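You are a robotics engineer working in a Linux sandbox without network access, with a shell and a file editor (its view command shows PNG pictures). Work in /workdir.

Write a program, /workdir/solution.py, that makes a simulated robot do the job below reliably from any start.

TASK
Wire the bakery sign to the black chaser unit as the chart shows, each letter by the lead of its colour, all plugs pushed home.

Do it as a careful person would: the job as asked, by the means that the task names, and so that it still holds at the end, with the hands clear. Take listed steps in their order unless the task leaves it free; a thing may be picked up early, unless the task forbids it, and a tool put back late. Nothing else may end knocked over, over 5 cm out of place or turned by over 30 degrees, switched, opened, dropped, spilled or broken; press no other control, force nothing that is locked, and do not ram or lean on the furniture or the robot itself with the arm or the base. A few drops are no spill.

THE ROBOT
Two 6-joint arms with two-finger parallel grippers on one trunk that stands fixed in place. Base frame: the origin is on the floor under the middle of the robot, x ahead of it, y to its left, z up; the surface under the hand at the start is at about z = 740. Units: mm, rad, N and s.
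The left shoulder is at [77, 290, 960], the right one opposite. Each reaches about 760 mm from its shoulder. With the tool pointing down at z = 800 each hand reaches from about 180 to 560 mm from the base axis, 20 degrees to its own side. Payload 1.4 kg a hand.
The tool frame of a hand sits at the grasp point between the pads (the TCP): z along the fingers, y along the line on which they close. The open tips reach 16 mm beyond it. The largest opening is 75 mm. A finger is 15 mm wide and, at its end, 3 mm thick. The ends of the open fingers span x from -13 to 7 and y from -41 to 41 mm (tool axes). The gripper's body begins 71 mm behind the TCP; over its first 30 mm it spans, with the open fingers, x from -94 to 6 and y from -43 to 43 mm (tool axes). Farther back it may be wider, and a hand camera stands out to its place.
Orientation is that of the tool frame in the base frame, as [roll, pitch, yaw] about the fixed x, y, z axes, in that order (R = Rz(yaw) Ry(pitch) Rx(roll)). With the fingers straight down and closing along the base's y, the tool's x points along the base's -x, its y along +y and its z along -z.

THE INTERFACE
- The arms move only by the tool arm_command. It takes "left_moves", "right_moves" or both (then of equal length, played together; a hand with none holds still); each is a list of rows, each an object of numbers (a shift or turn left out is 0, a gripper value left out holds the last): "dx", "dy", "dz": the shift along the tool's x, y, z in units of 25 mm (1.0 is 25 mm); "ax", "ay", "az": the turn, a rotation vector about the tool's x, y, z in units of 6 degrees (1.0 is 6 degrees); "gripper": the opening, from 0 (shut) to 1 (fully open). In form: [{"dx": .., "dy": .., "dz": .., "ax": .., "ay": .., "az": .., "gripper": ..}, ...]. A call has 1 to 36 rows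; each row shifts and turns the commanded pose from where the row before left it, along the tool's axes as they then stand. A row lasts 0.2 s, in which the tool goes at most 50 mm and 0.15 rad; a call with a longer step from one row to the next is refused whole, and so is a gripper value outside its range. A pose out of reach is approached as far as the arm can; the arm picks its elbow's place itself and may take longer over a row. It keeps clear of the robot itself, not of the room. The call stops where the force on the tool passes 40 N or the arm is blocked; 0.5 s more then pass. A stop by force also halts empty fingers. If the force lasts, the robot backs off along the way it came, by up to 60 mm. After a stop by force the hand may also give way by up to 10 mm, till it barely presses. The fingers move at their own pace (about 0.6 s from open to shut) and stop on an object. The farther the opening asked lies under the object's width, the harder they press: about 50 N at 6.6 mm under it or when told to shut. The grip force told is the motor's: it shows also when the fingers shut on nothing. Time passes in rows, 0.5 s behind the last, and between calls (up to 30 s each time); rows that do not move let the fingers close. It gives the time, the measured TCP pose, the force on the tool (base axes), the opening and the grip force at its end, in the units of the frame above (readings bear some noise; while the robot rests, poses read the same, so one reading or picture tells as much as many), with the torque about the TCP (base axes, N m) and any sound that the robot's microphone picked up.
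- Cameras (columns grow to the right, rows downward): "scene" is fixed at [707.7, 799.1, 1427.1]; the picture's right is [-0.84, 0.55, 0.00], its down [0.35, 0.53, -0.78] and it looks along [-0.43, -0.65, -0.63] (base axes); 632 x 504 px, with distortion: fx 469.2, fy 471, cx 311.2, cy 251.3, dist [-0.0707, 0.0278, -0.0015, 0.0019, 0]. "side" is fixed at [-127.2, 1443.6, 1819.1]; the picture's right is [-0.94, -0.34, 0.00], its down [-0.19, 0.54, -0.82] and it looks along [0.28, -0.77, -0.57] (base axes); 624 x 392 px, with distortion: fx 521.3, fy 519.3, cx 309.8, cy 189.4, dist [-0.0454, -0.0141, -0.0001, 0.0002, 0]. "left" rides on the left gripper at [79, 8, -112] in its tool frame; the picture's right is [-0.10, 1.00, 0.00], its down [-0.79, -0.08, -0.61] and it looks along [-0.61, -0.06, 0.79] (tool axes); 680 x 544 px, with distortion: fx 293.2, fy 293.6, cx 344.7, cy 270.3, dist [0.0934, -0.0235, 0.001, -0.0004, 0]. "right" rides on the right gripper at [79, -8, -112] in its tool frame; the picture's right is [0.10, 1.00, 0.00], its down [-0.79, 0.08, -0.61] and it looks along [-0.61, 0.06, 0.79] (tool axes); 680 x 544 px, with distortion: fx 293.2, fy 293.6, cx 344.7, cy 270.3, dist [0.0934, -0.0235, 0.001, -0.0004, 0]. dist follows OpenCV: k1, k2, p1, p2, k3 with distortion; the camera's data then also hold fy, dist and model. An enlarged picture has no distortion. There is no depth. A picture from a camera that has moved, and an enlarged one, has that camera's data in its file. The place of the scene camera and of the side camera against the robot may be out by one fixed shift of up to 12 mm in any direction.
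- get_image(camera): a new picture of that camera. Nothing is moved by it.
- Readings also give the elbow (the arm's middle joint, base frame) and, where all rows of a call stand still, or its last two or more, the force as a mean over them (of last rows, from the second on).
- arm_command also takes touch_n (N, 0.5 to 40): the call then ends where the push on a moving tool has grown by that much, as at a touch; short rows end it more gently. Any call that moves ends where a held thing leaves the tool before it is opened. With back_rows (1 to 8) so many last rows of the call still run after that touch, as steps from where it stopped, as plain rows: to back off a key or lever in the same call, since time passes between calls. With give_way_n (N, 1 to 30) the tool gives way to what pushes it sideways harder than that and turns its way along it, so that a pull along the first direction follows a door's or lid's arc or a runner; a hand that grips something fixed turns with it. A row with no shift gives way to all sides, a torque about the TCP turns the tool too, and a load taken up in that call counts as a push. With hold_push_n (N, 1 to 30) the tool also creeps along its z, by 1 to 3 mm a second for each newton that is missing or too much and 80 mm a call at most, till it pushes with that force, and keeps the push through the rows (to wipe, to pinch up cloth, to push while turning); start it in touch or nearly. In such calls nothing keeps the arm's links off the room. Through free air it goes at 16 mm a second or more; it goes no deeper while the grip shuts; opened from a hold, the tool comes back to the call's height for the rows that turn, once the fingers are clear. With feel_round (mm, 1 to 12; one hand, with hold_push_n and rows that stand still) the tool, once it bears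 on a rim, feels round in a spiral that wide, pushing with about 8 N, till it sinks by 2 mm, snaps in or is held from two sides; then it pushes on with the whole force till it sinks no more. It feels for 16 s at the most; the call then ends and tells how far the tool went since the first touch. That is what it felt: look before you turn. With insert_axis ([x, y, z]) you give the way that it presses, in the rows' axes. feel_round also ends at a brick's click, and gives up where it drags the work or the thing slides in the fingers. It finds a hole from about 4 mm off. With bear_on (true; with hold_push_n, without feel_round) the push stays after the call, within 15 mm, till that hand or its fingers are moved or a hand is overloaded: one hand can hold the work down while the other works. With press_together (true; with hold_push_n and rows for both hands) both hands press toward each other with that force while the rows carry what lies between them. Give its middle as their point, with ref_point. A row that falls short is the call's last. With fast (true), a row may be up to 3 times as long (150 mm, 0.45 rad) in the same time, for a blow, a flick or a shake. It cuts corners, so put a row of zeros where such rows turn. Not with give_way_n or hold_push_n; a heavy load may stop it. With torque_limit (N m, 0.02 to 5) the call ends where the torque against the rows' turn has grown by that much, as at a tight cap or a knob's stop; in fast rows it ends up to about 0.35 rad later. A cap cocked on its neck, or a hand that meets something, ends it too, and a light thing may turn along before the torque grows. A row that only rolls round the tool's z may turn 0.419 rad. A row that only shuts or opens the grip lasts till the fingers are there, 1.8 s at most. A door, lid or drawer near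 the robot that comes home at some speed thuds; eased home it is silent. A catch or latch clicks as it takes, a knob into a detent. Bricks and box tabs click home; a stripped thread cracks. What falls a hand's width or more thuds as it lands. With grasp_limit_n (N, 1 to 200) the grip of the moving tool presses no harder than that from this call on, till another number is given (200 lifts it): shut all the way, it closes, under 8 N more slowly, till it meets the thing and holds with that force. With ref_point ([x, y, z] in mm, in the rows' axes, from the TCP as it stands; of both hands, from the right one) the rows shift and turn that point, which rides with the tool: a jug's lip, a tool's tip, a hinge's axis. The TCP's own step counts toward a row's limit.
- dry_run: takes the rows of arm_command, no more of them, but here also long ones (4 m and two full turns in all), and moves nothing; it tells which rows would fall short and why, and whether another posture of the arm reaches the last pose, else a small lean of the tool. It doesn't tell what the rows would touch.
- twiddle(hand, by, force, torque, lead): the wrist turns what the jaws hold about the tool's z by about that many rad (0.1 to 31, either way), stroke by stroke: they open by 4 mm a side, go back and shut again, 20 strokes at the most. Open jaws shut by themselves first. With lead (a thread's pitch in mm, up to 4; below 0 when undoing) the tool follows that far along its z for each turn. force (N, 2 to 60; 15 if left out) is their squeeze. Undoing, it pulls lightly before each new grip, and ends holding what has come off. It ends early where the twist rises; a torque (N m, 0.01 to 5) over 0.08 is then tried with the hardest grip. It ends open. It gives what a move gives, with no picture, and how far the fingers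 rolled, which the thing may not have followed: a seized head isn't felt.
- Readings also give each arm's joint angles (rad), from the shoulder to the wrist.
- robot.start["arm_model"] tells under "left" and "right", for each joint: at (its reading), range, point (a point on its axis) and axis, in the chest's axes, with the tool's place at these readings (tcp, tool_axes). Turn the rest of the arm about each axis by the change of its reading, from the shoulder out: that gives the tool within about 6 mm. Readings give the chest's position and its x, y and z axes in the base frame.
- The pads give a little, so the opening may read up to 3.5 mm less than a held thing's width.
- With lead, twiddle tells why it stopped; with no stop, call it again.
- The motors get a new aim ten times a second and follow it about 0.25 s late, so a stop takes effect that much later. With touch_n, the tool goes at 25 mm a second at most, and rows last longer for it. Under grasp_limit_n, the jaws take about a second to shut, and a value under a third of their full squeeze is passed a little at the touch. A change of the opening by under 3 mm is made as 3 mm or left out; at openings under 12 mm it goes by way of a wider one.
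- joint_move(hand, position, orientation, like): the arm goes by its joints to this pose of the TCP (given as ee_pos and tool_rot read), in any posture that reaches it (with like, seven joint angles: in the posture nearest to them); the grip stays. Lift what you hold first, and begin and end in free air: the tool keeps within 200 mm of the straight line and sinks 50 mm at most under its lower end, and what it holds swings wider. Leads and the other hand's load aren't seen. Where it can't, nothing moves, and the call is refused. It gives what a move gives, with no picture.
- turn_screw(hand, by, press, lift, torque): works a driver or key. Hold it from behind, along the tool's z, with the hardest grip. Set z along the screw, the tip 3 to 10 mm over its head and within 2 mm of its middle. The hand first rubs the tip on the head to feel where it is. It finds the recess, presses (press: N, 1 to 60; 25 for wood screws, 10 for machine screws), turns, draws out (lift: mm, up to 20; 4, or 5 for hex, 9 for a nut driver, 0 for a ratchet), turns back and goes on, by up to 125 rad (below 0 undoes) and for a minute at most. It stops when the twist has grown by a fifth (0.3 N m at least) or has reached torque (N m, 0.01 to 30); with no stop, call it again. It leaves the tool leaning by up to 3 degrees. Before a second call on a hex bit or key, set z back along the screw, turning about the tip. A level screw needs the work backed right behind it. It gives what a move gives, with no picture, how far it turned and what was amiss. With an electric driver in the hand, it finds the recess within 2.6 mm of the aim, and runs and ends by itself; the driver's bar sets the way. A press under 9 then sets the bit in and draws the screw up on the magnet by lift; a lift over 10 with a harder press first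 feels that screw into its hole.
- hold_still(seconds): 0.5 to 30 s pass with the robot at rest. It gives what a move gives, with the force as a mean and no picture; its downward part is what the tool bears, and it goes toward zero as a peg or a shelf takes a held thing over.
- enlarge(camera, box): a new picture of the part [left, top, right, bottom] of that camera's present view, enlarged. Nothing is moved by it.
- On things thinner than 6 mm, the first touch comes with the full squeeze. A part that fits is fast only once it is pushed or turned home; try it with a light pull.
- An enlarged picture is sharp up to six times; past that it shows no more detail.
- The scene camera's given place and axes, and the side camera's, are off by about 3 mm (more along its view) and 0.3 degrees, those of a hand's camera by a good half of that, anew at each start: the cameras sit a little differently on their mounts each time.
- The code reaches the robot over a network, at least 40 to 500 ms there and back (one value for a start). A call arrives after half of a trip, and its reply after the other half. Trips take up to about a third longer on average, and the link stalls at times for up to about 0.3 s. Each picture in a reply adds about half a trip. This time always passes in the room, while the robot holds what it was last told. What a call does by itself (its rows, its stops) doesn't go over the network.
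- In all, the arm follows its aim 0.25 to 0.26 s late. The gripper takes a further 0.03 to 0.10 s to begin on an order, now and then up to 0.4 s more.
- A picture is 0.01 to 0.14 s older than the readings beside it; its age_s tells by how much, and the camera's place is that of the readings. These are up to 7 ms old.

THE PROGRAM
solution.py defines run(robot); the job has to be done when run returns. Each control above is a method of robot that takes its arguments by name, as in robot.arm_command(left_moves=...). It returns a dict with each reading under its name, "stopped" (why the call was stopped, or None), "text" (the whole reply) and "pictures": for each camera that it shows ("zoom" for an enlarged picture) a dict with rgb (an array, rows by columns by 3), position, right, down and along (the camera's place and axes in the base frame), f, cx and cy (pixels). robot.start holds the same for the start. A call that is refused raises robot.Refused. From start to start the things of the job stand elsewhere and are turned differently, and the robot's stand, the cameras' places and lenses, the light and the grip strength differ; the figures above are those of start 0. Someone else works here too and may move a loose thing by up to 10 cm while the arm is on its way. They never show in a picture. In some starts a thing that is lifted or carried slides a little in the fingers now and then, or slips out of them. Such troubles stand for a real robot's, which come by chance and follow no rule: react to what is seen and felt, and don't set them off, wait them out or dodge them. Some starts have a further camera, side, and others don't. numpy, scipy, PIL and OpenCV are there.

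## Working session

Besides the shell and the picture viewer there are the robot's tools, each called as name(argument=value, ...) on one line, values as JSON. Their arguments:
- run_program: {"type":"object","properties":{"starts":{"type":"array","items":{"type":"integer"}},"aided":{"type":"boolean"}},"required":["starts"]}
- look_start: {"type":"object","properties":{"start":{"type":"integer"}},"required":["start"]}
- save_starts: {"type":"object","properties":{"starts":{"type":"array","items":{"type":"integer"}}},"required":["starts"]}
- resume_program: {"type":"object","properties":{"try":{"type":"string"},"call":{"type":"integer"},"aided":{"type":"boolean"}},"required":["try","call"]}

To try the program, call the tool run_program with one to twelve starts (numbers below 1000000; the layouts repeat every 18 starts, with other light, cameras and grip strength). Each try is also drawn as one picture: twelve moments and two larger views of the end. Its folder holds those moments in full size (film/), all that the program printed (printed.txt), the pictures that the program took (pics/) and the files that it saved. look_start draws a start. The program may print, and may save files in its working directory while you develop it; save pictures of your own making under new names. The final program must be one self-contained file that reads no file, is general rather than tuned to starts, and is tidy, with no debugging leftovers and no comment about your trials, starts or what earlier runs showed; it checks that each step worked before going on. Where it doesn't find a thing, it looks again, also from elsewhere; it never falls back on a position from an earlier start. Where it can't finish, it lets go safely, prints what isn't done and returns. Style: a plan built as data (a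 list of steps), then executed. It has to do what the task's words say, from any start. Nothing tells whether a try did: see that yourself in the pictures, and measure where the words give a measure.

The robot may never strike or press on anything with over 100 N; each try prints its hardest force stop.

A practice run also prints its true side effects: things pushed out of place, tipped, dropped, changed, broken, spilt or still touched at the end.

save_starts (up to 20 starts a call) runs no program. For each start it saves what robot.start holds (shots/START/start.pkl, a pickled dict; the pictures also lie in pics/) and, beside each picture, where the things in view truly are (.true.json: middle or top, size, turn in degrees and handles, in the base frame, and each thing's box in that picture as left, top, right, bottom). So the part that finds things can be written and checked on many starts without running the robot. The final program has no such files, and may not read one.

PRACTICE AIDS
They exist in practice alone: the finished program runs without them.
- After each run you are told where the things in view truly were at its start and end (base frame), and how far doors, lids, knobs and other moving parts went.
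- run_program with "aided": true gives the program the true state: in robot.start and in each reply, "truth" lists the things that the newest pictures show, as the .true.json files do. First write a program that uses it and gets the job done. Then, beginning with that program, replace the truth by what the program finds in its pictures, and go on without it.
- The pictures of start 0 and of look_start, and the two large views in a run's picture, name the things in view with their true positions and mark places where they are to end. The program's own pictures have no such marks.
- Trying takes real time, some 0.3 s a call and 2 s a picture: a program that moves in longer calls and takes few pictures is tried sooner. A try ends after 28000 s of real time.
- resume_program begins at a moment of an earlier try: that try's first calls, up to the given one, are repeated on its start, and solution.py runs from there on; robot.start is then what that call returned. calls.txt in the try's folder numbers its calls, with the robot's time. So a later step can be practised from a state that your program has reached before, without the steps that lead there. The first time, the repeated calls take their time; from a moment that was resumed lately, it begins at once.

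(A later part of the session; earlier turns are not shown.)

```bash
cd /workdir && cat src/50_room.py src/55_pin.py src/60_job.py
```

```text
# ---------------------------------------------------------------- where a hand has room

# Boxes in the rig's frame: the chaser, the sign's foot, its letters, and the chart's stand.
FIXTURES = np.array([[(-38.5, -129, -CHASER_TOP), (38.5, 129, 0)],
                     [(SIGN_FACE, -252, -CHASER_TOP), (275, 252, 12)],
                     [(243, -250, -CHASER_TOP), (265, 250, 113)],
                     [(340, -260, -CHASER_TOP), (520, 260, 300)]])
CHEST_PLATE = np.array([(-200, -410, 800), (150, 410, 845)], float)
LENS = np.array([86.0, 0, -118])
PAD = np.array([-5.0, 0, 9])
CRUISE = 120.0


def line(corners, step=7):
    corners = np.array(corners, float)
    return np.vstack([np.linspace(a, b, int(np.linalg.norm(b - a) / step) + 2) for a, b in zip(corners, corners[1:])])


FINGER = line([(6, 0, -70), (6, 0, 16), (-10, 0, 16), (-24, 0, 0), (-42, 0, -23), (-60, 0, -39), (-94, 0, -55)])
PALM = np.vstack([line([(6, -43, z), (6, 43, z), (-94, 43, z), (-94, -43, z), (6, -43, z)], 15) for z in (-60, -100)]
                 + [line([(6, 0, -95), LENS + Z * 14], 15), LENS + CORNERS * (14, 22, 14)])


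def box_gap(points, box):
    """How far points keep from a box; below zero inside it."""
    out = np.maximum(box[0] - points, points - box[1])
    return np.linalg.norm(np.maximum(out, 0), axis=-1) + np.minimum(out.max(-1), 0)


def hidden_by(points, eye, boxes):
    """Whether a box stands between the eye and each point."""
    rays = np.where(np.abs(points - eye) < 1e-9, 1e-9, points - eye)
    hidden = np.zeros(points.shape[:-1], bool)
    for low, high in boxes:
        a, b = (low - eye) / rays, (high - eye) / rays
        enters, leaves = np.minimum(a, b).max(-1), np.maximum(a, b).min(-1)
        hidden |= (enters < leaves) & (enters < 1) & (leaves > 0)
    return hidden


def clearance(arm, joints, pose, rig, boxes, width):
    """The least gap between a hand that is open by width and the boxes of the rig."""
    fingers = np.vstack([FINGER + Y * side * (width / 2 + out) for side in (-1, 1) for out in (0, 4)])
    hand = apply(inv(rig) @ pose, np.vstack([fingers, PALM]))
    tool, points, bases = arm.chain(joints)
    wrist = apply(inv(rig) @ pose @ inv(tool), [points[3], points[4], points[4] + 30 * bases[4, 0]])
    return min(min(box_gap(hand, box).min(), box_gap(wrist, box).min() - 38) for box in boxes)


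def off_the_chest(told):
    """Whether the robot lets its hand be sent to a pose, for the plate at its chest."""
    return box_gap(apply(told, LENS), CHEST_PLATE) > 36 and box_gap(apply(told, FINGER), CHEST_PLATE).min() > 24


def posture(arm, pose, push=(0, 0, 0), spare=10):
    """Joint angles for a pose that leave some reach to spare and allow a push (N), or None."""
    joints = arm.joints_for(pose, arm.ready)
    if joints is None:
        return None
    sent = joints + arm.yielding(joints, push)
    inside = (np.minimum(joints, sent) > arm.limits[:, 0] + 0.04) & (np.maximum(joints, sent) < arm.limits[:, 1] - 0.04)
    told = arm.chain(joints)[0]
    farther = moved(told, spare * unit((told[:3, 3] - arm.base) * [1, 1, 0]))
    if inside.all() and off_the_chest(told) and off_the_chest(arm.chain(sent)[0]) and arm.solve(farther, joints) is not None:
        return joints
    return None

# ---------------------------------------------------------------- feeling for a socket

class Pin:
    """A held plug's pin at a socket. Places are a depth along the socket and two figures across it, as read."""

    def __init__(self, cell, arm, mouth):
        self.cell, self.arm, self.mouth = cell, arm, mouth
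        self.nose = apply(cell.hold, X * PIN_END)
        self.axes = (mouth @ inv(cell.hold))[:3, :3]

    def at(self, depth, across=(0, 0)):
        return frame(apply(self.mouth, np.r_[depth, across]) - self.axes @ self.nose, self.axes)

    @property
    def tip(self):
        return apply(inv(self.mouth) @ self.arm.pose, self.nose)

    def press(self, force, depth, across):
        self.cell.go(self.arm, self.at(depth, across), step=10, swing=0.05, push=self.mouth[:3, 0] * force, point=self.nose)
        return self.tip[0]

    def land(self, depth, across):
        """Sets the pin down lightly on a face that lies at about a depth."""
        self.cell.go(self.arm, self.at(min(self.tip[0], depth - 5), self.tip[1:]), self.at(depth - 4, across), step=7)
        self.cell.check_grip(self.arm)
        self.cell.go(self.arm, self.at(depth + 1, across), step=2.5, push=self.mouth[:3, 0] * 0.5, point=self.nose)
        return self.tip

    def back_off(self):
        self.cell.go(self.arm, self.at(min(self.tip[0], -8), self.tip[1:]), self.at(-20), step=8)

    def feel_face(self):
        """The depth of the face beside the socket, under a light push and under the test push."""
        beside = np.array([7.0, 0])
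        self.cell.go(self.arm, self.at(-9, beside), step=10)
        landed = self.land(-1, beside)
        face = self.press(2, landed[0] + 2, landed[1:])
        pressed = self.press(TEST_PUSH, face + 2, landed[1:])
        log('face: landed', landed, 'light %.1f pressed %.1f' % (face, pressed), self.tip, self.arm.force)  #dev
        return face, pressed

    def push_home(self, face, across, pushes):
        snaps = self.cell.snaps
        for force in pushes:
            self.press(force, face + PIN - 1, across)
            log('   push %d' % force, self.tip, self.arm.force, self.arm.width)  #dev
            if self.cell.snaps > snaps:
                break
        self.press(force / 2, face + PIN - 1, across)
        depth = self.press(0.5, face + PIN - 1, across) - face
        log('   relaxed %.1f' % depth, self.tip)  #dev
        return depth > PIN - 3

    def seek(self, pushes, tries=12):
        """Tries the likeliest places for the socket in turn. Tells whether the plug went home."""
        face, pressed = self.feel_face()
        sight = self.mouth[:3, :3].T @ self.axes @ unit(self.nose - LENS)
        places = grid(Y, Z, 6, 0.25)[:, 1:]
        off = np.linalg.norm((places - 0.6 * face * sight[1:] / sight[0]) / (0.9, 1.3), axis=1)
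        belief = np.exp(-0.5 * off ** 2) + 0.04 * np.exp(-0.125 * off ** 2)
        side, trim = int(np.sqrt(len(places))), np.zeros(2)
        for _ in range(tries):
            across = places[cv2.GaussianBlur(belief.reshape(side, side), (0, 0), 3.5).argmax()]
            landed = self.land(face, across + trim)
            trim = np.clip(trim + 0.4 * (across - landed[1:]), -2, 2)
            depth = self.press(TEST_PUSH, face + 2, landed[1:])
            log('peck', across, 'landed', landed, 'gain %.1f' % (depth - pressed), self.tip)  #dev
            if depth > pressed + 1.0 and self.push_home(face, landed[1:], pushes):
                return True
            belief *= 1 - 0.9 * np.exp(-(np.linalg.norm(places - landed[1:], axis=1) / 1.3) ** 4)
        return False

# ---------------------------------------------------------------- handling the leads

OPENING = 30.0
WALL = FIXTURES[0, 1, 0]
PIVOT_SITE = 112.0
PIVOT_REST = 22.0
PIN = PIN_END - BODY[0]
TEST_PUSH = 7.0
PUSHES = {"chaser": (11, 15, 19, 23, 27, 31, 35), "sign": (10, 13, 16, 18, 20, 22, 24)}
TAKES = {"chaser": [(-1, tilt) for tilt in (-10, -5, 0, 5)], "sign": [(1, tilt) for tilt in (22, 26, 30, 18)]}
ANY_TAKE = [(way, tilt) for tilt in (15, 25, 5, 35, -10, 45) for way in (1, -1)]


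class Hands(Cell):
    """Moves the hands about the rig, and finds, takes and sets down plugs."""

    def __init__(self, robot):
        super().__init__(robot)
        self.plugged = {}
        self.litter = np.zeros((0, 3))
        self.hold = None

    @property
    def floor(self):
        return self.rig[2, 3] - CHASER_TOP

    def local(self, points):
        return apply(inv(self.rig), points)

    def boxes(self):
        """The fixtures and the plugs that are in, in the rig's frame."""
        plugs = [CHASER_SOCKETS[k] + [(-8, -8, 0), (8, 8, 37)] if end == "chaser" else
                 SIGN_SOCKETS[k] + [(-37, -8, -8), (0, 8, 8)] for end, k in self.plugged]
        return list(FIXTURES) + plugs

    def fits(self, arm, pose, width=13, push=(0, 0, 0), gap=1.5):
        joints = posture(arm, pose, push)
        return joints is not None and clearance(arm, joints, pose, self.rig, self.boxes(), width) > gap

    def bearing(self, arm, point):
        """The yaw at which an arm reaches straight out to a point of the rig."""
        return heading(self.rig[:3, :3].T @ (apply(self.rig, point) - arm.base))

    def nearest_first(self, point):
        return sorted(self.arms.values(), key=lambda arm: np.linalg.norm(point - arm.base))

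    def raised(self, arm, pose, height):
        """The pose lifted to a height over the rig, leant outward as far as the reach calls for."""
        lifted = moved(pose, Z * max(0.0, self.rig[2, 3] + height - pose[2, 3]))
        across = unit(np.cross(lifted[:3, 3] - arm.base, Z))
        for lean in list(range(0, 73, 6)) + [-6, -12, -18]:
            leant = about(lifted[:3, 3], across * np.radians(lean)) @ lifted
            if posture(arm, leant) is not None:
                return leant
        raise Trouble("the %s arm can't lift its hand there" % arm.name)

    def aloft(self, arm, point, tilt=20):
        """A pose over a point of the rig, with the hand reaching straight out."""
        return self.raised(arm, self.at_rig(point, self.bearing(arm, point), tilt), -99)

    def travel(self, arm, target, height=CRUISE, **options):
        """Up, across and down to a pose."""
        first, last = self.raised(arm, arm.pose, height), self.raised(arm, target, height)
        joints = (posture(arm, first) + posture(arm, last)) / 2
        middle = frame((first[:3, 3] + last[:3, 3]) / 2, arm.chain(joints)[0][:3, :3])
        vias = [middle] if apart(first, last)[1] > 60 and posture(arm, middle) is not None else []
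        self.go(arm, first, *vias, last, target, **options)

    def rest(self, arm):
        if apart(arm.pose, arm.home)[0] > 20:
            self.travel(arm, arm.home, step=45, grip=75)

    def make_way(self, arm):
        for other in self.arms.values():
            if other is not arm:
                self.rest(other)

    # ------------------------------------------------------------ finding a plug

    def survey(self, arm, pose, colour):
        """The loose plugs of a colour that a hand's camera shows from a pose, as (score, pose)."""
        if apart(arm.pose, pose)[0] > 20:
            self.make_way(arm)
            self.travel(arm, pose, step=45, grip=75)
        view = self.look(arm)
        self.sight(view)
        eye = self.local(view.pose[:3, 3])
        litter = clutter(view, self.floor + 2)
        self.litter = litter[~hidden_by(self.local(litter), eye, FIXTURES + [[-3], [3]])]
        found = lying_plugs(view, colour, self.floor + BODY[2])
        log('survey', arm.name, colour, [('%.2f' % s, pd(self, p)) for s, p in found if s > .5], truth_rig(self, colour))  #dev
        return [(score, plug) for score, plug in found
                if score > 0.6 and not hidden_by(self.local(plug[:3, 3]), eye, self.boxes())]

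    def lookout(self, arm, x, y):
        point = np.array([x, y, 150])
        return self.raised(arm, self.at_rig(point, self.bearing(arm, point) / 3), 0)

    def room_at(self, plug):
        """How far the nearest cable keeps from a plug's place."""
        points = apply(inv(plug), self.litter)[:, :2]
        return min(np.hypot(points[:, 0] - np.clip(points[:, 0], -25, 20), points[:, 1]), default=99.0)

    def close_look(self, arm, colour, plug):
        """A lying plug's pose from an enlarged picture, or None if it isn't there."""
        view = self.look_at(arm, plug, 22)
        tinted = tint(view, colour)
        score, pose = match_lying(view, tinted, plug[:3, 3], heading(plug[:3, 0]) + np.arange(-24, 25, 8), 16)
        quality, pose = fit_plug(view, tinted, pose, np.array([0.01, 0.03, 0.1, 3, 3, 0.3]))
        log('close look %.2f q %.2f' % (score, quality), pd(self, pose), 'moved', pose[:3, 3] - plug[:3, 3])  #dev
        return lying(pose[:3, 3], heading(pose[:3, 0])) if score > 0.7 else None

    # ------------------------------------------------------------ taking a plug and setting it down

    def grasp(self, plug, way, tilt, rise=1.0):
        """The hand's pose for a lying plug, with the pin toward the camera (way -1) or away from it (way 1)."""
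        pose = hand_pose(plug[:3, 3], heading(way * plug[:3, 0]), tilt)
        pose[2, 3] = self.floor + rise - (FINGER @ pose[2, :3]).min()
        ahead = 13.0 if way > 0 else (5.5 - apply(inv(pose), plug[:3, 3])[0]) / np.cos(np.radians(tilt))
        return moved(pose, -ahead * plug[:3, 0])

    def can_take(self, arm, plug, way, tilt):
        pose = self.grasp(plug, way, tilt)
        return self.fits(arm, pose, OPENING) and posture(arm, moved(pose, Z * 30)) is not None

    def pick(self, arm, colour, plug, way, tilt):
        """Takes a lying plug and lifts it a little."""
        self.make_way(arm)
        self.travel(arm, moved(self.grasp(plug, way, tilt), Z * 30), step=35, grip=OPENING)
        plug = self.close_look(arm, colour, plug)
        if plug is None:
            raise Trouble("the %s plug is not where it was" % colour)
        for rise in (1.0, 4.5):
            pose = self.grasp(plug, way, tilt, rise)
            self.go(arm, moved(pose, Z * 12), step=10)
            self.go(arm, moved(pose, Z * 2), step=6)
            self.settle(arm, pose, within=1.2, degrees=2, tries=2)
            self.grip(arm, 0, grasp_limit_n=12)
            log('shut', arm.width, 'off', arm.pose[:3, 3] - pose[:3, 3])  #dev
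            if 11 < arm.width < 14:
                break
            self.grip(arm, OPENING)
        else:
            raise Trouble("the fingers did not close on the %s plug" % colour)
        self.grip(arm, 0, grasp_limit_n=200)
        self.hold = as_held(inv(arm.pose) @ plug)
        self.go(arm, moved(pose, Z * 25), step=12)
        self.check_grip(arm)

    def check_grip(self, arm):
        if not 10.5 < arm.width < 14:
            self.hold = None
            raise Trouble("the plug has left the fingers")

    def measure(self, arm, colour, least, most):
        """Finds the held plug, at an angle from least to most, in an enlarged picture. Gives the match's score."""
        self.check_grip(arm)
        view = self.look_at(arm, arm.pose @ self.hold, 18)
        score, hold = held_plug(view, colour, arm.pose, self.hold, np.arange(least, most + 1, 5), 9)
        log('in hand %.2f' % score, hd(hold), 'tip', apply(hold, X * PIN_END), 'guess', hd(self.hold))  #dev
        if score > 0.55:
            self.hold = hold
        return score

    def let_go(self, arm):
        self.grip(arm, 24)
        self.hold = None
        self.go(arm, moved(arm.pose, Z * 45), step=12)

    def set_down(self, arm, pose, height=60):
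        """Carries the held plug to a pose of the hand, lowered till the plug or the fingers meet the bench, and lets go."""
        points = np.vstack([FINGER, apply(self.hold, np.vstack([CORNERS * BODY, X * PIN_END]))])
        pose = moved(pose, Z * (self.floor + 1 - apply(pose, points)[:, 2].min()))
        self.travel(arm, moved(pose, Z * 12), height, step=20)
        self.go(arm, pose, step=5)
        self.let_go(arm)


class Job(Hands):
    """Plugs the leads in."""

    # ------------------------------------------------------------ turning a plug in the fingers

    def pivot_path(self, arm, hold, tilt):
        """Poses that roll the plug against the chaser's wall until the fingers meet that wall at a tilt."""
        length = np.linalg.norm((apply(hold, X * PIN_END) - PAD)[[0, 2]])
        first = np.clip(held_angle(hold) - 55, tilt, 32)
        poses = []
        for share in np.linspace(0, 1, 5):
            slope = np.radians(np.interp(share, (0, 1), (min(90 - held_angle(hold) + first, 60), 78)))
            height = np.interp(share, (0, 1), (5 - CHASER_TOP, 3 - length)) + length * np.sin(slope)
            point = [WALL + 2 + length * np.cos(slope), PIVOT_SITE * arm.side, height]
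            poses.append(self.at_rig(point, 0, np.interp(share, (0, 1), (first, tilt))) @ frame(-PAD))
        return poses

    def pivot_tilt(self, arm, k):
        """The least tilt at the wall after which an arm can bring a plug to a chaser's socket, or None."""
        for tilt in (0, 5, 10, 15):
            path = self.pivot_path(arm, held(5.5, 12, 80), tilt)
            if posture(arm, path[0]) is not None and posture(arm, moved(path[-1], 12 * self.rig[:3, 0])) is not None:
                if all(self.approach(arm, "chaser", k, held(-4, 20, tilt + PIVOT_REST + off)) is not None for off in (-3, 3)):
                    return tilt
        return None

    def pivot(self, arm, colour, k):
        """Turns the held plug until its pin points nearly along the fingers."""
        forward, tilt = self.rig[:3, 0], self.pivot_tilt(arm, k)
        x, y, _ = self.local(arm.pose[:3, 3])
        start = moved(self.pivot_path(arm, self.hold, tilt)[0], 25 * forward + 15 * Z)
        self.go(arm, self.raised(arm, arm.pose, CRUISE), self.aloft(arm, np.array([min(x, 30), y, 250])), step=25)
        self.check_grip(arm)
        self.go(arm, self.raised(arm, start, 70), start, step=20)
        self.measure(arm, colour, 50, 120)
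        for _ in range(2):
            path = self.pivot_path(arm, self.hold, tilt)
            self.go(arm, moved(path[0], 12 * forward), step=10)
            self.go(arm, moved(path[0], 2 * forward), step=5)
            for _ in range(2):
                self.grip(arm, 0, grasp_limit_n=1)
            self.go(arm, *path, step=3, swing=0.06, push=-np.outer([0.5, 1.5, 2, 2.5, 3], forward), point=PAD)
            log('pivoted', self.local(apply(arm.pose, PAD)), arm.width)  #dev
            self.grip(arm, 0, grasp_limit_n=200)
            away = self.raised(arm, moved(path[-1], 28 * forward + 18 * Z), -99)
            self.go(arm, moved(path[-1], 12 * forward), away, step=8)
            self.hold = about(PAD, Y * np.radians(tilt + PIVOT_REST - held_angle(self.hold))) @ self.hold
            if self.measure(arm, colour, 0, 100) > 0.55 and held_angle(self.hold) < 45:
                if self.approach(arm, "chaser", k, self.hold) is not None:
                    return
        raise Trouble("the %s plug does not turn in the fingers" % colour)

    def lay_out(self, arm, k):
        """Lifts the lead till it hangs, and lays its free plug beside the lane of its socket."""
        y = CHASER_SOCKETS[k, 1]
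        for aside in range(130, -1, -15):
            point = np.array([95, y + np.sign(y) * aside, 290])
            if posture(arm, self.at_rig(point, self.bearing(arm, point), 40)) is not None:
                break
        top = self.aloft(arm, np.array([80, 130 * arm.side, 290]))
        self.go(arm, self.raised(arm, arm.pose, CRUISE), top, step=25)
        self.go(arm, self.aloft(arm, point), step=20)
        self.check_grip(arm)
        over = self.approach(arm, "chaser", k, self.hold) @ frame(X * -65) @ inv(self.hold)
        self.go(arm, self.aloft(arm, point - Z * 90), self.raised(arm, moved(over, 60 * self.rig[:3, 0]), -99), step=14)

    # ------------------------------------------------------------ plugging in

    def socket(self, end, k, spin=0.0):
        """A socket's mouth, with x pointing in; spin is the hand's yaw over the chaser and its roll at the sign."""
        if end == "chaser":
            return self.rig @ frame(CHASER_SOCKETS[k], turn(Z * np.radians(spin)) @ np.array([-Z, Y, X]).T)
        return self.rig @ frame(SIGN_SOCKETS[k], turn(X * np.radians(spin)))

    def spin_for(self, arm, end, k, hold):
        """The spin of a way into a socket that the arm can manage with this hold, or None."""
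        if end == "chaser":
            spins = self.bearing(arm, CHASER_SOCKETS[k]) + np.array([0, -15, 15, -30, 30, -45, -60]) * arm.side
        else:
            spins = np.array([0, -12, -24, 12]) * arm.side
        for spin in spins:
            mouth = self.socket(end, k, spin)
            home, outside = (mouth @ frame(X * -gap) @ inv(hold) for gap in (BODY[0], PIN_END + 20))
            if self.fits(arm, home, push=mouth[:3, 0] * PUSHES[end][-3], gap=0.5) and self.fits(arm, outside):
                return spin
        return None

    def approach(self, arm, end, k, hold):
        spin = self.spin_for(arm, end, k, hold)
        return None if spin is None else self.socket(end, k, spin)

    def insert(self, arm, end, k):
        """Feels for the socket with the pin and pushes the plug home. Tells whether it got there."""
        spin = self.spin_for(arm, end, k, self.hold)
        if spin is None:
            raise Trouble("the %s arm has no way to %s socket %d" % (arm.name, end, k + 1))
        pin = Pin(self, arm, self.socket(end, k, spin))
        self.travel(arm, pin.at(-20), height=60 if end == "chaser" else 30, step=20)
        self.sight(self.look(arm))
        self.look_at(arm, pin.mouth @ frame(X * -25), 20)  #dev
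        pin.mouth = self.socket(end, k, spin)
        log('insert', arm.name, end, k + 1, 'spin %.0f' % spin)  #dev
        if pin.seek(PUSHES[end]):
            return True
        pin.back_off()
        return False

    # ------------------------------------------------------------ one end of a lead

    def option(self, end, k, plug):
        """An arm and a way of taking a lying plug from which it can be brought to a socket, or None."""
        for arm in self.nearest_first(plug[:3, 3]):
            for way, tilt in TAKES[end]:
                if not self.can_take(arm, plug, way, tilt):
                    continue
                if end == "chaser":
                    if self.pivot_tilt(arm, k) is not None:
                        return arm, way, tilt
                    break
                if self.spin_for(arm, end, k, as_held(inv(self.grasp(plug, way, tilt)) @ plug)) is not None:
                    return arm, way, tilt
        return None

    def lookouts(self, end, colour, k):
        """Where to look for a lead's loose plug, the likeliest first."""
        y = CHASER_SOCKETS[k, 1]
        if end == "chaser":
            arms = sorted(self.arms.values(), key=lambda arm: arm.name != self.sides.get(colour))
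            yield from ((arm, arm.home) for arm in arms)
            places = [(30, 0), (60, 300), (60, -300), (-30, 200), (-30, -200)]
        else:
            places = [(50, y + np.sign(y) * 110), (40, y - np.sign(y) * 90), (-10, y + np.sign(y) * 220), (-30, y)]
        for x, y in places:
            arm = self.nearest_first(apply(self.rig, [x, y, 0]))[0]
            yield arm, self.lookout(arm, x, y)

    def find(self, end, colour, k):
        """The loose plugs of a lead, from the first lookout that shows one well."""
        doubtful = []
        for arm, pose in self.lookouts(end, colour, k):
            found = self.survey(arm, pose, colour)
            if end == "sign":
                found = [(s, plug) for s, plug in found if np.linalg.norm(self.local(plug[:3, 3]) - CHASER_SOCKETS[k]) < 320]
            if found and found[0][0] > 0.8:
                return [plug for score, plug in found if score > 0.8]
            doubtful += found
        if not doubtful:
            raise Trouble("no loose %s plug is to be seen" % colour)
        return [max(doubtful, key=lambda match: match[0])[1]]

    def shift(self, end, colour, k, plugs):
        """Moves a plug that can't be taken for its socket as it lies to a free place where it can."""
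        takes = [(arm, plug, way, tilt) for plug in plugs for way, tilt in ANY_TAKE
                 for arm in self.nearest_first(plug[:3, 3]) if self.can_take(arm, plug, way, tilt)]
        if not takes:
            raise Trouble("the %s plug lies where no hand can take it" % colour)
        here = self.local(takes[0][1][:3, 3])
        targets = []
        for x in (20, 60, 90, 115):
            for y in range(-340, 341, 34):
                place = np.array([x, y, BODY[2] - CHASER_TOP])
                reach = place - CHASER_SOCKETS[k]
                if (abs(y) < 190 and x < 90) or (end == "sign" and not 130 < np.linalg.norm(reach) < 250):
                    continue
                for off in (0, -30, 30, -60, 60):
                    direction = 180 + off if end == "chaser" else heading(reach) / 2 + off
                    target = self.rig @ lying(place, direction)
                    cost = np.linalg.norm(place - here) / 10 + abs(off) / 3 - 2 * min(self.room_at(target), 28)
                    targets.append((cost, target))
        for _, target in sorted(targets, key=lambda each: each[0])[:120]:
            take = next((t for t in takes[:6] if self.can_take(t[0], target, *t[2:])), None)
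            if take and self.option(end, k, target):
                arm, plug, way, tilt = take
                log('shift', arm.name, way, tilt, 'to', pd(self, target))  #dev
                self.pick(arm, colour, plug, way, tilt)
                self.set_down(arm, self.grasp(target, way, tilt))
                return
        raise Trouble("there is no place to which the %s plug can be moved" % colour)

    def plug_in(self, end, colour, k):
        """One go at a socket: finds a plug, takes it and puts it in, or moves it to where it can be taken."""
        plugs = self.find(end, colour, k)
        options = [(plug, self.option(end, k, plug)) for plug in plugs]
        plug, option = next(((plug, option) for plug, option in options if option), (None, None))
        if option is None:
            self.shift(end, colour, k, plugs)
            return
        arm, way, tilt = option
        log('take', arm.name, way, tilt)  #dev
        self.pick(arm, colour, plug, way, tilt)
        if end == "chaser":
            self.pivot(arm, colour, k)
            self.lay_out(arm, k)
        for _ in range(2):
            angle = held_angle(self.hold)
            self.measure(arm, colour, angle - 15, angle + 15)
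            if self.insert(arm, end, k):
                self.let_go(arm)
                self.plugged[end, k] = colour
                return
            self.go(arm, moved(arm.pose, self.rig[:3, :3] @ ([60, 0, 0] if end == "chaser" else [-20, 0, 0])), step=12)
        raise Trouble("the %s plug does not go into %s socket %d" % (colour, end, k + 1))
```

```bash
cd /workdir && cat src/20_marks.py src/40_plug.py dev.py e12.py pics.py
```

```text
# ---------------------------------------------------------------- the marks on the chaser and the sign

def blobs(mask, places):
    """The middle, area, width and height of each patch of a mask on a plane."""
    count, _, stats, middles = cv2.connectedComponentsWithStats(mask.astype(np.uint8))
    origin = places[0, 0]
    across, down = places[0, 1] - origin, places[1, 0] - origin
    step = np.linalg.norm(across)
    return [(origin + across * middles[i, 0] + down * middles[i, 1],
             stats[i, 4] * step ** 2, stats[i, 2] * step, stats[i, 3] * step) for i in range(1, count)]


def find_digits(view, rig, reach):
    step = 0.4 if reach < 50 else 0.6
    image, places = view.flat(apply(rig, DIGITS.mean(0)), rig[:3, 1], rig[:3, 0], 115 + reach, 14 + reach, step)
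    grey = image.min(2)
    ground = cv2.morphologyEx(grey, cv2.MORPH_OPEN, disc(4.5 / step))
    peak = cv2.dilate(grey, disc(5 / step))
    mask = (grey > (ground + peak) / 2) & (peak - ground > 60) & (ground < 0.65 * peak)
    return [b for b in blobs(mask, places) if 50 < b[1] < 220 and 7 < b[2] < 24 and 12 < b[3] < 30]


def find_ring(view, place, rig, reach):
    step = 0.15
    image, places = view.flat(place, rig[:3, 1], rig[:3, 0], reach + 5, reach + 5, step)
    k = int(5 / step)
    radius = np.hypot(*np.mgrid[-k:k + 1, -k:k + 1]) * step
    ring = np.exp(-((radius - 3.6) / 0.45) ** 2).astype(np.float32)
    band = ((radius > 2.4) & (radius < 5)).astype(np.float32)
    match = cv2.matchTemplate(image.mean(2), ring, cv2.TM_CCOEFF_NORMED, mask=band)
    match = np.nan_to_num(match, posinf=0, neginf=0)
    i, j = np.unravel_index(match.argmax(), match.shape)
    inside = 0 < i < len(match) - 1 and 0 < j < len(match) - 1
    return places[i + k, j + k] if inside and 0.55 < match[i, j] <= 1 else None


def find_holes(view, rig, reach):
    step = 0.4
    image, places = view.flat(apply(rig, SIGN_SOCKETS.mean(0)), rig[:3, 1], Z, 215 + reach, 10 + reach, step)
    grey = cv2.GaussianBlur(image.mean(2), (0, 0), 1)
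    ground = cv2.morphologyEx(grey, cv2.MORPH_CLOSE, disc(6 / step))
    deepest = cv2.erode(grey, disc(4 / step))
    mask = (grey < (ground + deepest) / 2) & (deepest < 0.72 * ground)
    return [b for b in blobs(mask, places)
            if 15 < b[1] < 50 and 4 < b[2] < 11 and 4 < b[3] < 11 and b[1] > 0.55 * b[2] * b[3]]


def pair_up(found, row, reach):
    """Which patches answer to which marks of a row that may lie up to reach off."""
    best, best_score = [], -1
    places = np.array([b[0] for b in found])
    for place in places:
        for anchor in row:
            shift = place - anchor
            if np.linalg.norm(shift) > reach:
                continue
            gaps = np.linalg.norm(places[None] - (row + shift)[:, None], axis=2)
            allowed = 3 + (0.2 if reach > 50 else 0.1) * np.linalg.norm(row - anchor, axis=1)
            pairs = [(k, found[gaps[k].argmin()]) for k in range(len(row)) if gaps[k].min() < min(allowed[k], 18)]
            score = len(pairs) - 0.9 * np.linalg.norm(shift) / reach
            if score > best_score:
                best, best_score = pairs, score
    return best


def find_marks(view, rig, reach):
    """The marks that a view shows, as {index in MARKS: pixel}."""
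    places, fine, seen = apply(rig, MARKS), reach < 10, {}
    for k, blob in pair_up(find_digits(view, rig, reach), places[:6], reach):
        if not fine or abs(blob[1] / DIGIT_AREAS[k] - 1) < 0.15:
            seen[k] = blob[0]
    for k, blob in pair_up(find_holes(view, rig, reach), places[12:], reach):
        seen[12 + k] = blob[0]
    for k in range(6, 12):
        if fine and view.shows(places[k], 10):
            ring = find_ring(view, places[k], rig, 3)
            if ring is not None:
                seen[k] = ring
    return {k: view.pixels(place) for k, place in seen.items() if view.shows(place, 4)}


def find_rig(view, guess):
    """The rig's rough pose from the chaser's six digits, or None."""
    pairs = pair_up(find_digits(view, guess, 170), apply(guess, DIGITS), 190)
    if len(pairs) < 6:
        return None
    places = np.array([blob[0] for _, blob in pairs])
    along = places[0] - places[-1]
    if np.abs(np.cross(places - places.mean(0), unit(along))).max() > 3:
        return None
    axes = turn(Z * np.radians(heading(along) - 90))
    return frame(places.mean(0) - axes @ DIGITS.mean(0), axes)


def mark_misses(view, pose, rig, marks):
    """How far the marks lie from where a camera pose puts them, and how that changes with a motion of the camera."""
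    places = apply(rig, MARKS[list(marks)])
    at = view.pixels(places, pose)
    steps = np.diag([1e-4] * 3 + [1e-2] * 3)
    slopes = [(view.pixels(places, about(pose[:3, 3], s[:3], s[3:]) @ pose) - at).ravel() / s.max() for s in steps]
    return (np.array(list(marks.values())) - at).ravel(), np.array(slopes).T


def fit_camera(view, start, rig, marks, spread):
    """The camera pose near start that fits the marks, and the marks that agree with it."""
    if not marks:
        return start, marks
    motion, pose = np.zeros(6), start
    for scale in (30, 10, 3, 1, 0.5, 0.5, 0.5):
        miss, slopes = mark_misses(view, pose, rig, marks)
        far = np.repeat(np.linalg.norm(miss.reshape(-1, 2), axis=1), 2)
        weight = 1 / (1 + (far / scale) ** 2) / 0.25 ** 2
        normal = slopes.T @ (slopes * weight[:, None]) + np.diag(spread ** -2.0)
        motion += np.linalg.solve(normal, slopes.T @ (weight * miss) - motion / spread ** 2)
        pose = about(start[:3, 3], motion[:3], motion[3:]) @ start
    return pose, {k: uv for (k, uv), miss in zip(marks.items(), far[::2]) if miss < 1.2}


# ---------------------------------------------------------------- a plug, and its pose from its colour and outline

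# A plug's frame lies amid its body: x toward the pin, y and z across the flats.
BODY = np.array([13.9, 6.37, 6.37])
ROUNDING = 2.2
PIN_END, PIN_RADIUS = 23.0, 2.7
PIN_RINGS = np.array([[20.8, PIN_RADIUS], [PIN_END, 1.35]])
RELIEF_END, RELIEF_RADII = -23.0, (4.25, 3.0)
CORNERS = np.array([[i, j, k] for i in (-1, 1) for j in (-1, 1) for k in (-1, 1)], float)
BENCH_TONE = np.array([1.14, 1.0, 0.74])
HUES = {"red": (0, 11), "orange": (24, 9), "yellow": (48, 11), "green": (137, 35), "blue": (221, 25)}
COLOURS = list(HUES) + ["white"]


def units(vectors):
    return vectors / np.linalg.norm(vectors, axis=-1, keepdims=True)


def ramp(values, low, high):
    return np.clip((values - low) / (high - low), 0, 1)


def bench_colour(rgb):
    """The colour that the bench top has in a picture."""
    pixels = rgb[::3, ::3].reshape(-1, 3).astype(np.float32)
    ratios = pixels / (pixels[:, 1:2] + 1) / BENCH_TONE
    tan = (np.abs(ratios - 1).max(1) < 0.14) & (pixels[:, 1] > 60)
    return np.median(pixels[tan], axis=0) if tan.sum() > 200 else 150 * BENCH_TONE


def tint(view, colour):
    """For each pixel how well it fits a lead's colour, from 0 to 1."""
    rgb = cv2.GaussianBlur(view.rgb.astype(np.float32), (0, 0), 0.7) * view.arm.balance.astype(np.float32)
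    hue, strength, value = cv2.split(cv2.cvtColor(rgb, cv2.COLOR_RGB2HSV))
    light = value / np.float32((bench_colour(view.rgb) * view.arm.balance).max())
    if colour == "white":
        return ramp(strength, 0.26, 0.16) * ramp(light, 0.5, 0.8)
    middle, width = HUES[colour]
    least = 0.45 if colour in ("orange", "yellow") else 0.25
    vivid = np.maximum(ramp(strength, least, least + 0.2), ramp(strength * light, least, least + 0.25))
    return ramp(np.abs(wrapped(hue - middle)), 1.4 * width, 0.8 * width) * vivid * ramp(value, 12, 30)


def sample(image, pixels):
    table = pixels.reshape(-1, pixels.shape[-2], 2).astype(np.float32)
    return cv2.remap(image, table, None, cv2.INTER_LINEAR, borderMode=cv2.BORDER_REPLICATE).astype(np.float32)


def behind_body(points, eye, margin):
    """Whether the line of sight through each point crosses the plug's body (all in the plug's frame)."""
    rays = points - eye
    rays = np.where(np.abs(rays) < 1e-9, 1e-9, rays)
    a, b = (-BODY - margin - eye) / rays, (BODY + margin - eye) / rays
    return np.minimum(a, b).max(-1) < np.maximum(a, b).min(-1)


def outline(eye):
    """Points of a plug's outline as seen from eye, their outward normals, and which of them are the pin's."""
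    corners = CORNERS * (BODY - ROUNDING)
    sight = unit(-eye)
    across = unit(np.cross(sight, np.eye(3)[np.abs(sight).argmin()]))
    drawn = (corners - eye) @ np.array([across, np.cross(sight, across)]).T / ((corners - eye) @ sight)[:, None]
    ring = corners[cv2.convexHull(drawn.astype(np.float32), returnPoints=False).ravel()]
    ahead = np.roll(ring, -1, 0)
    sides = units(np.cross(ahead - ring, ring - eye))
    sides *= np.sign((sides * ring).sum(1))[:, None]
    side = unit(np.cross(X, eye))
    points, normals = [], []
    for a, b, normal, before in zip(ring, ahead, sides, np.roll(sides, 1, 0)):
        shares = np.linspace(0, 1, int(np.linalg.norm(np.cross(b - a, sight)) / 1.2) + 2)
        for place, out in [(a, unit(normal + before))] + [(a + share * (b - a), normal) for share in shares]:
            place = place + ROUNDING * out
            stem = RELIEF_RADII[0] if place[0] < 0 else PIN_RADIUS if eye[0] > BODY[0] else -1
            if abs(out[0]) < 0.3 or abs(side @ place) > stem + 0.6:
                points.append(place)
                normals.append(out)
    body = len(points)
    for sign in (-1, 1):
        for x in np.arange(RELIEF_END + 1, -BODY[0], 1.2):
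            points.append(X * x + sign * side * np.interp(-x, (BODY[0], -RELIEF_END), RELIEF_RADII))
            normals.append(sign * side)
    relief = len(points)
    for sign in (-1, 1):
        for x in np.arange(BODY[0] + 1, PIN_RINGS[0, 0], 1.0):
            points.append(X * x + sign * side * PIN_RADIUS)
            normals.append(sign * side)
    out = unit(np.cross(side, X * PIN_END - eye))
    out *= np.sign(out[0])
    for swing in (-1.2, -0.6, -0.3, -0.1, 0.1, 0.3, 0.6, 1.2):
        normal = unit(out + swing * side)
        outward = normal - X * normal[0]
        x, radius = PIN_RINGS[(PIN_RINGS @ [normal[0], np.linalg.norm(outward)]).argmax()]
        points.append(X * x + radius * unit(outward))
        normals.append(normal)
    points, normals, index = np.array(points), np.array(normals), np.arange(len(points))
    free = (index < body) | ~behind_body(points, eye, 0.0)
    return points[free], normals[free], (index >= relief)[free]


def match_plug(view, tinted, pose, shifts, band):
    """For some shifts of a pose, how well the plug's colour ends at its outline."""
    points, normals, pin = outline(apply(inv(pose), view.pose[:3, 3]))
    points, normals = points[~pin], normals[~pin]
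    lengthwise = np.abs(normals[:, 0]) > 0.5 * np.abs(normals[:, 0]).max()
    weights = np.where(lengthwise, 0.45 / lengthwise.sum(), 0.55 / (~lengthwise).sum())
    stem = np.outer([-20, -23, -26, 22, 25, 28], X)
    probes = np.vstack([points - band * normals, points + band * normals, stem])
    weights = np.r_[weights, -weights, np.sign(stem[:, 0]) * -0.08]
    return sample(tinted, view.pixels(apply(pose, probes) + shifts[:, None])) @ weights / 1.24


def match_pin(view, pose, shifts, band):
    """For some shifts of a pose, how well the pin ends where it stops standing out from what lies behind."""
    eye = apply(inv(pose), view.pose[:3, 3])
    points, normals, pin = outline(eye)
    end = pin & (normals[:, 0] > 0.3)
    if not end.any():
        return np.zeros(len(shifts))
    side = unit(np.cross(X, eye))
    ground = [X * x + side * out for x in (PIN_END - 1, PIN_END + 2) for out in (-4.2, 4.2)]
    probes = np.vstack([points[end] - band * normals[end], points[end] + band * normals[end], ground])
    colours = sample(view.rgb, view.pixels(apply(pose, probes) + shifts[:, None]))
    behind = np.median(colours[:, -4:], axis=1, keepdims=True)
    shade = np.log((colours[:, :-4] + 15) / (behind + 15))
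    odd = ramp(np.abs(shade.mean(2)) + 2 * np.ptp(shade, axis=2), 0.15, 0.4)
    return odd[:, :end.sum()].mean(1) - odd[:, end.sum():].mean(1)


def edge_offsets(view, tinted, points, normals, pin, reach):
    """How far along each normal the plug's edge lies (mm), and how sharp it is."""
    rays = points - view.pose[:3, 3]
    pixel = np.linalg.norm(rays.mean(0)) / view.lens[0, 0]
    steps = np.arange(-reach - 3 * pixel, reach + 3 * pixel, pixel / 2)
    along = units(np.cross(normals, rays))
    lines = shares = 0
    for shift in (-0.3, 0, 0.3):
        pixels = view.pixels((points + shift * along)[:, None] + steps[None, :, None] * normals[:, None])
        lines, shares = lines + sample(view.rgb, pixels) / 3, shares + sample(tinted, pixels) / 3
    slope = np.linalg.norm(gaussian_filter1d(lines, 2.4, axis=1, order=1), axis=2)
    slope /= np.sqrt(gaussian_filter1d(lines.mean(2), 4, axis=1) + 20)
    fall = np.clip(-12 * gaussian_filter1d(shares, 5, axis=1, order=1), 0.05, 1)
    gate = np.where(pin[:, None], 1.0, fall)
    best = (slope * gate * np.exp(-0.5 * (steps / reach) ** 2))[:, 1:-1].argmax(1) + 1
    rows = np.arange(len(best))
    a, b, c = (slope[rows, best + k] for k in (-1, 0, 1))
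    fraction = np.clip((a - c) / np.minimum(2 * (a - 2 * b + c), -1e-6), -1, 1)
    return steps[best] + fraction * pixel / 2, b * gate[rows, best] * view.shows(points, 4)


def beside_pads(points, eye):
    """Which points of a held plug's outline the fingers may cover (all in the tool's frame)."""
    corner = np.array([6.5, 0, 17]) - eye
    return (np.cross(corner, points - eye)[:, 1] < 0) & (np.abs(points[:, 1]) > 5)


def fit_plug(view, tinted, guess, spread, reaches=(1.5, 1.0, 0.6, 0.4, 0.4), tool=None):
    """The plug's pose near a guess that fits the edges in a view, and the share of its outline that was found."""
    pose = guess
    for reach in reaches:
        points, normals, pin = outline(apply(inv(pose), view.pose[:3, 3]))
        if tool is not None:
            seen = ~beside_pads(apply(inv(tool) @ pose, points), apply(inv(tool), view.pose[:3, 3]))
            points, normals, pin = points[seen], normals[seen], pin[seen]
        misses, sharp = edge_offsets(view, tinted, apply(pose, points), normals @ pose[:3, :3].T, pin, reach)
        slopes, weights = np.c_[np.cross(points, normals), normals], ramp(sharp, 0.03, 0.15)
        gone = np.r_[turn_of(inv(guess) @ pose), apply(inv(guess), pose[:3, 3])]
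        change = np.zeros(6)
        for scale in (1.0, 0.5, 0.25, 0.2, 0.2):
            trust = weights / (1 + ((misses - slopes @ change) / (scale * max(reach, 0.7))) ** 2) / (0.3 * reach) ** 2
            change = np.linalg.solve(slopes.T @ (slopes * trust[:, None]) + np.diag(spread ** -2.0),
                                     slopes.T @ (trust * misses) - gone / spread ** 2)
        pose = pose @ frame(change[3:], turn(change[:3]))
    return float(np.mean((weights > 0.2) & (np.abs(misses - slopes @ change) < 0.3))), pose


def grid(first, second, reach, step):
    steps = np.arange(-reach, reach + step / 2, step)
    return (steps[:, None, None] * first + steps[None, :, None] * second).reshape(-1, 3)


def lying(place, direction):
    """A plug that lies flat with its pin toward a direction (degrees)."""
    return frame(place, turn(Z * np.radians(direction)))


def held(x, z, angle):
    """A plug between the pads, in the tool's frame; its pin is turned from the fingers' way toward the camera."""
    return frame([x, 0, z], turn(Y * np.radians(angle - 90)))


def held_angle(hold):
    return np.degrees(np.arctan2(hold[0, 0], hold[2, 0]))


def as_held(pose):
    """A plug's pose in the tool's frame once the pads have squared it up."""
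    return held(pose[0, 3], pose[2, 3], held_angle(pose))


def match_lying(view, tinted, place, directions, reach):
    """The best match of a lying plug within reach of a place, as (score, pose)."""
    for shifts, band in ((grid(X, Y, reach, 2), 2.0), (grid(X, Y, 2.1, 0.7), 1.8)):
        scores = np.array([match_plug(view, tinted, lying(place, d), shifts, band) for d in directions])
        i, j = np.unravel_index(scores.argmax(), scores.shape)
        place, direction = place + shifts[j], directions[i]
        directions = direction + np.arange(-6, 7, 3)
    return float(scores.max()), lying(place, direction)


def lying_plugs(view, colour, height):
    """The plugs of a colour that a view shows lying at a height, as (score, pose), the best first."""
    tinted = tint(view, colour)
    ahead = view.pose[:3, 3] + 120 * view.pose[:3, 2]
    image, places = view.flat(np.r_[ahead[:2], height], X, Y, 330, 330, 1.0, tinted)
    body = cv2.erode(cv2.blur(image, (3, 3)), disc(3)) > 0.4
    found = [match_lying(view, tinted, place, range(0, 360, 12), 2 * (max(width, length) // 6 + 2))
             for place, area, width, length in blobs(body, places) if 25 < area < 900 and max(width, length) < 70]
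    return sorted(found, key=lambda match: -match[0])


def clutter(view, height):
    """Places on the bench that a view shows covered by something, as an array of points."""
    ahead = view.pose[:3, 3] + 120 * view.pose[:3, 2]
    image, places = view.flat(np.r_[ahead[:2], height], X, Y, 330, 330, 1.0)
    image = cv2.GaussianBlur(image, (0, 0), 0.8) + 4
    bench = bench_colour(view.rgb) + 4
    shade = np.log(image / bench)
    odd = (np.ptp(shade, axis=2) > 0.22) & (image.max(2) > 0.45 * bench.max())
    return places[::2, ::2][(cv2.blur(odd.astype(np.float32), (3, 3)) > 0.6)[::2, ::2] & view.shows(places[::2, ::2], 2)]


def held_plug(view, colour, tool, guess, angles, reach):
    """The pose in the tool's frame of a held plug, at one of some angles and up to reach mm off a guess, and its score."""
    tinted = tint(view, colour)
    sight = unit(apply(tool, guess[:3, 3]) - view.pose[:3, 3])
    steps = np.array(np.meshgrid(np.arange(-reach, reach, 0.3), (-4, -2, 0, 2, 4), (-0.6, 0, 0.6))).reshape(3, -1).T
    shifts = steps @ [unit(np.cross(tool[:3, 1], sight)), sight, tool[:3, 1]]

    def scores(pose, shifts):
        return (match_plug(view, tinted, pose, shifts, 0.6) + 0.3 * match_pin(view, pose, shifts, 0.6)) / 1.3

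    matches = []
    for angle in angles:
        pose = tool @ held(guess[0, 3], guess[2, 3], angle)
        found = scores(pose, shifts) - 0.002 * steps[:, 1] ** 2
        matches.append((found.max(), moved(pose, shifts[found.argmax()])))
    fits = []
    for _, pose in sorted(matches, key=lambda match: -match[0])[:4]:
        quality, pose = fit_plug(view, tinted, pose, np.array([0.01, 0.1, 0.01, 2, 0.7, 2]), (0.6, 0.4, 0.4), tool)
        fits.append((0.75 * scores(pose, np.zeros((1, 3)))[0] + 0.25 * quality, inv(tool) @ pose))
    return max(fits, key=lambda fit: fit[0])

# ---- development only
import pickle, time as _time, traceback as _tb
np.set_printoptions(precision=1, suppress=True, linewidth=200)
_LOG = []
RESUME = None
def log(*a):
    _LOG.append('%4d ' % len(REC.calls) + ' '.join(('%.2f' % x if isinstance(x, float) else str(x)) for x in a))
def _pack(r):
    r = dict(r)
    if r.get('pictures'): r['pictures'] = {c: dict(p, rgb=None, png=cv2.imencode('.png', p['rgb'])[1]) for c, p in r['pictures'].items()}
    return r
def _unpack(r):
    r = dict(r)
    if r.get('pictures'): r['pictures'] = {c: dict(p, rgb=cv2.imdecode(p['png'], 1)) for c, p in r['pictures'].items()}
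    return r
class Recorder:
    def __init__(s, robot):
        s._r = robot; s.start = robot.start; s.Refused = robot.Refused; s.calls = []; s.old = []; s.time = 0
        if RESUME:
            d = pickle.load(open('/workdir/runs/%s/rec.pkl' % RESUME[0], 'rb')); s.start = d['start']; s.old = d['calls'][:RESUME[1]]
        s.truth = s.start.get('truth')
    def __getattr__(s, name):
        def call(**k):
            if len(s.calls) < len(s.old):
                n, k, r = s.old[len(s.calls)]
                assert n == name, 'replay diverged at %d: %s, not %s' % (len(s.calls) + 1, name, n)
                s.calls.append((n, k, r)); r = _unpack(r)
            else:
                r = getattr(s._r, name)(**k)
                s.calls.append((name, k, _pack(r)))
            if r.get('truth') and r.get('pictures'): s.truth = r['truth']
            if 'time' in r: s.time = r['time']
            if r.get('stopped'): log('   [stopped: %s]' % r['stopped'])
            for line in r.get('text', '').split('\n'):
                if 'time' in r and line.split(':')[0] not in ('time', 'chest position', 'chest axes', 'stopped') and not line.startswith(('left_', 'right_', 'hardest press', 'stops so far', 'stopped in')) and 'joints allow' not in line: log('   [%s]' % line[:300])
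            return r
        return call
    def save(s):
        pickle.dump(dict(start=s.start, calls=s.calls), open('rec.pkl', 'wb'))
        open('log.txt', 'w').write('\n'.join(_LOG) + '\n')
def wrap(fn):
    def run(robot):
        rec = Recorder(robot); globals()['REC'] = rec
        try: fn(rec)
        except Exception:
            log(_tb.format_exc()); print(_tb.format_exc()[-600:])
        finally: rec.save()
    return run
def true_plugs(colour):
    return sorted([t for t in REC.truth if t['name'] == colour + ' barrel plug'], key=lambda t: t['centre'][0])
def box_round(view, point, mm):
    uv = view.pixels(point); half = max(57, mm * view.lens[0, 0] / np.linalg.norm(point - view.pose[:3, 3]))
    return [uv[0] - half, uv[1] - half * .8, uv[0] + half, uv[1] + half * .8]
def zoom(c, arm, point, mm):
    v = View(REC.start['pictures'][arm.name]); v.pose = arm.pose @ arm.eye @ arm.seat
    b = np.clip(box_round(v, np.array(point, float), mm), 0, [679, 543, 679, 543])
    return c.look(arm, b)
def aim(arm, eye, at, up=Z):
    """tool pose whose camera is at eye and looks at a point (12 degrees above the fingertips in the picture)"""
    z = unit(np.array(at, float) - eye); x = unit(np.cross(up, z)); y = np.cross(z, x)
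    return frame(eye, np.array([x, y, z]).T) @ frame((0, 0, 0), turn(X * -0.35)) @ inv(arm.eye)
def st(arm, tag=''):
    p = arm.pose; e = Rotation.from_matrix(p[:3, :3] @ np.diag([-1., 1, -1])).as_euler('ZYX', degrees=True)
    log(tag, arm.name, p[:3, 3], e * [1, -1, 1], 'F', arm.force, 'w', arm.width)
def hd(H): return 'c %s g %.1f' % (H[:3, 3], held_angle(H))
def pd(c, P): Q = inv(c.rig) @ P; return 'rig %s h %.0f' % (Q[:3, 3], heading(Q[:3, 0]))
def truth_rig(c, colour):
    return [np.round(apply(inv(c.rig), t['centre'])) for t in true_plugs(colour)] if REC.truth else None
def begin(robot):
    c = Job(robot)
    for a in c.arms.values(): c.park(a)
    first = c.find_rig()
    for a in [first] + [a for a in c.arms.values() if a is not first]:
        c.tour(a); c.park(a)
    return c, c.arms['left'], c.arms['right']

def tr(c, colour):
    c.robot.get_image(camera='scene')
    return ['%s %s' % (np.round(c.local(t['centre'])), t.get('turn_deg', t.get('turn', ''))) for t in true_plugs(colour)]
RESUME = ('011_start0', 38)
def main(robot):
    c, L, R = begin(robot); c.sides = {}
    for end in ('chaser', 'sign'):
        for i in range(2):
            if (end, 3) not in c.plugged: c.plug_in(end, 'blue', 3)
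    c.robot.get_image(camera='scene')
run = wrap(main)
import sys, glob, cv2, montage, os
run=sys.argv[1]; cols=int(sys.argv[2]); w=int(sys.argv[3]); want=sys.argv[4:]
fs=sorted(glob.glob('runs/%s*/pics/*.png'%run)); ims=[];tags=[]
for f in fs:
    n=int(os.path.basename(f).split('_')[0])
    if any((int(a.split('-')[0])<=n<=int(a.split('-')[-1])) for a in want): ims.append(cv2.imread(f)); tags.append(os.path.basename(f)[:-4])
montage.montage(ims,'v/m.png',cols,w,tags)
```

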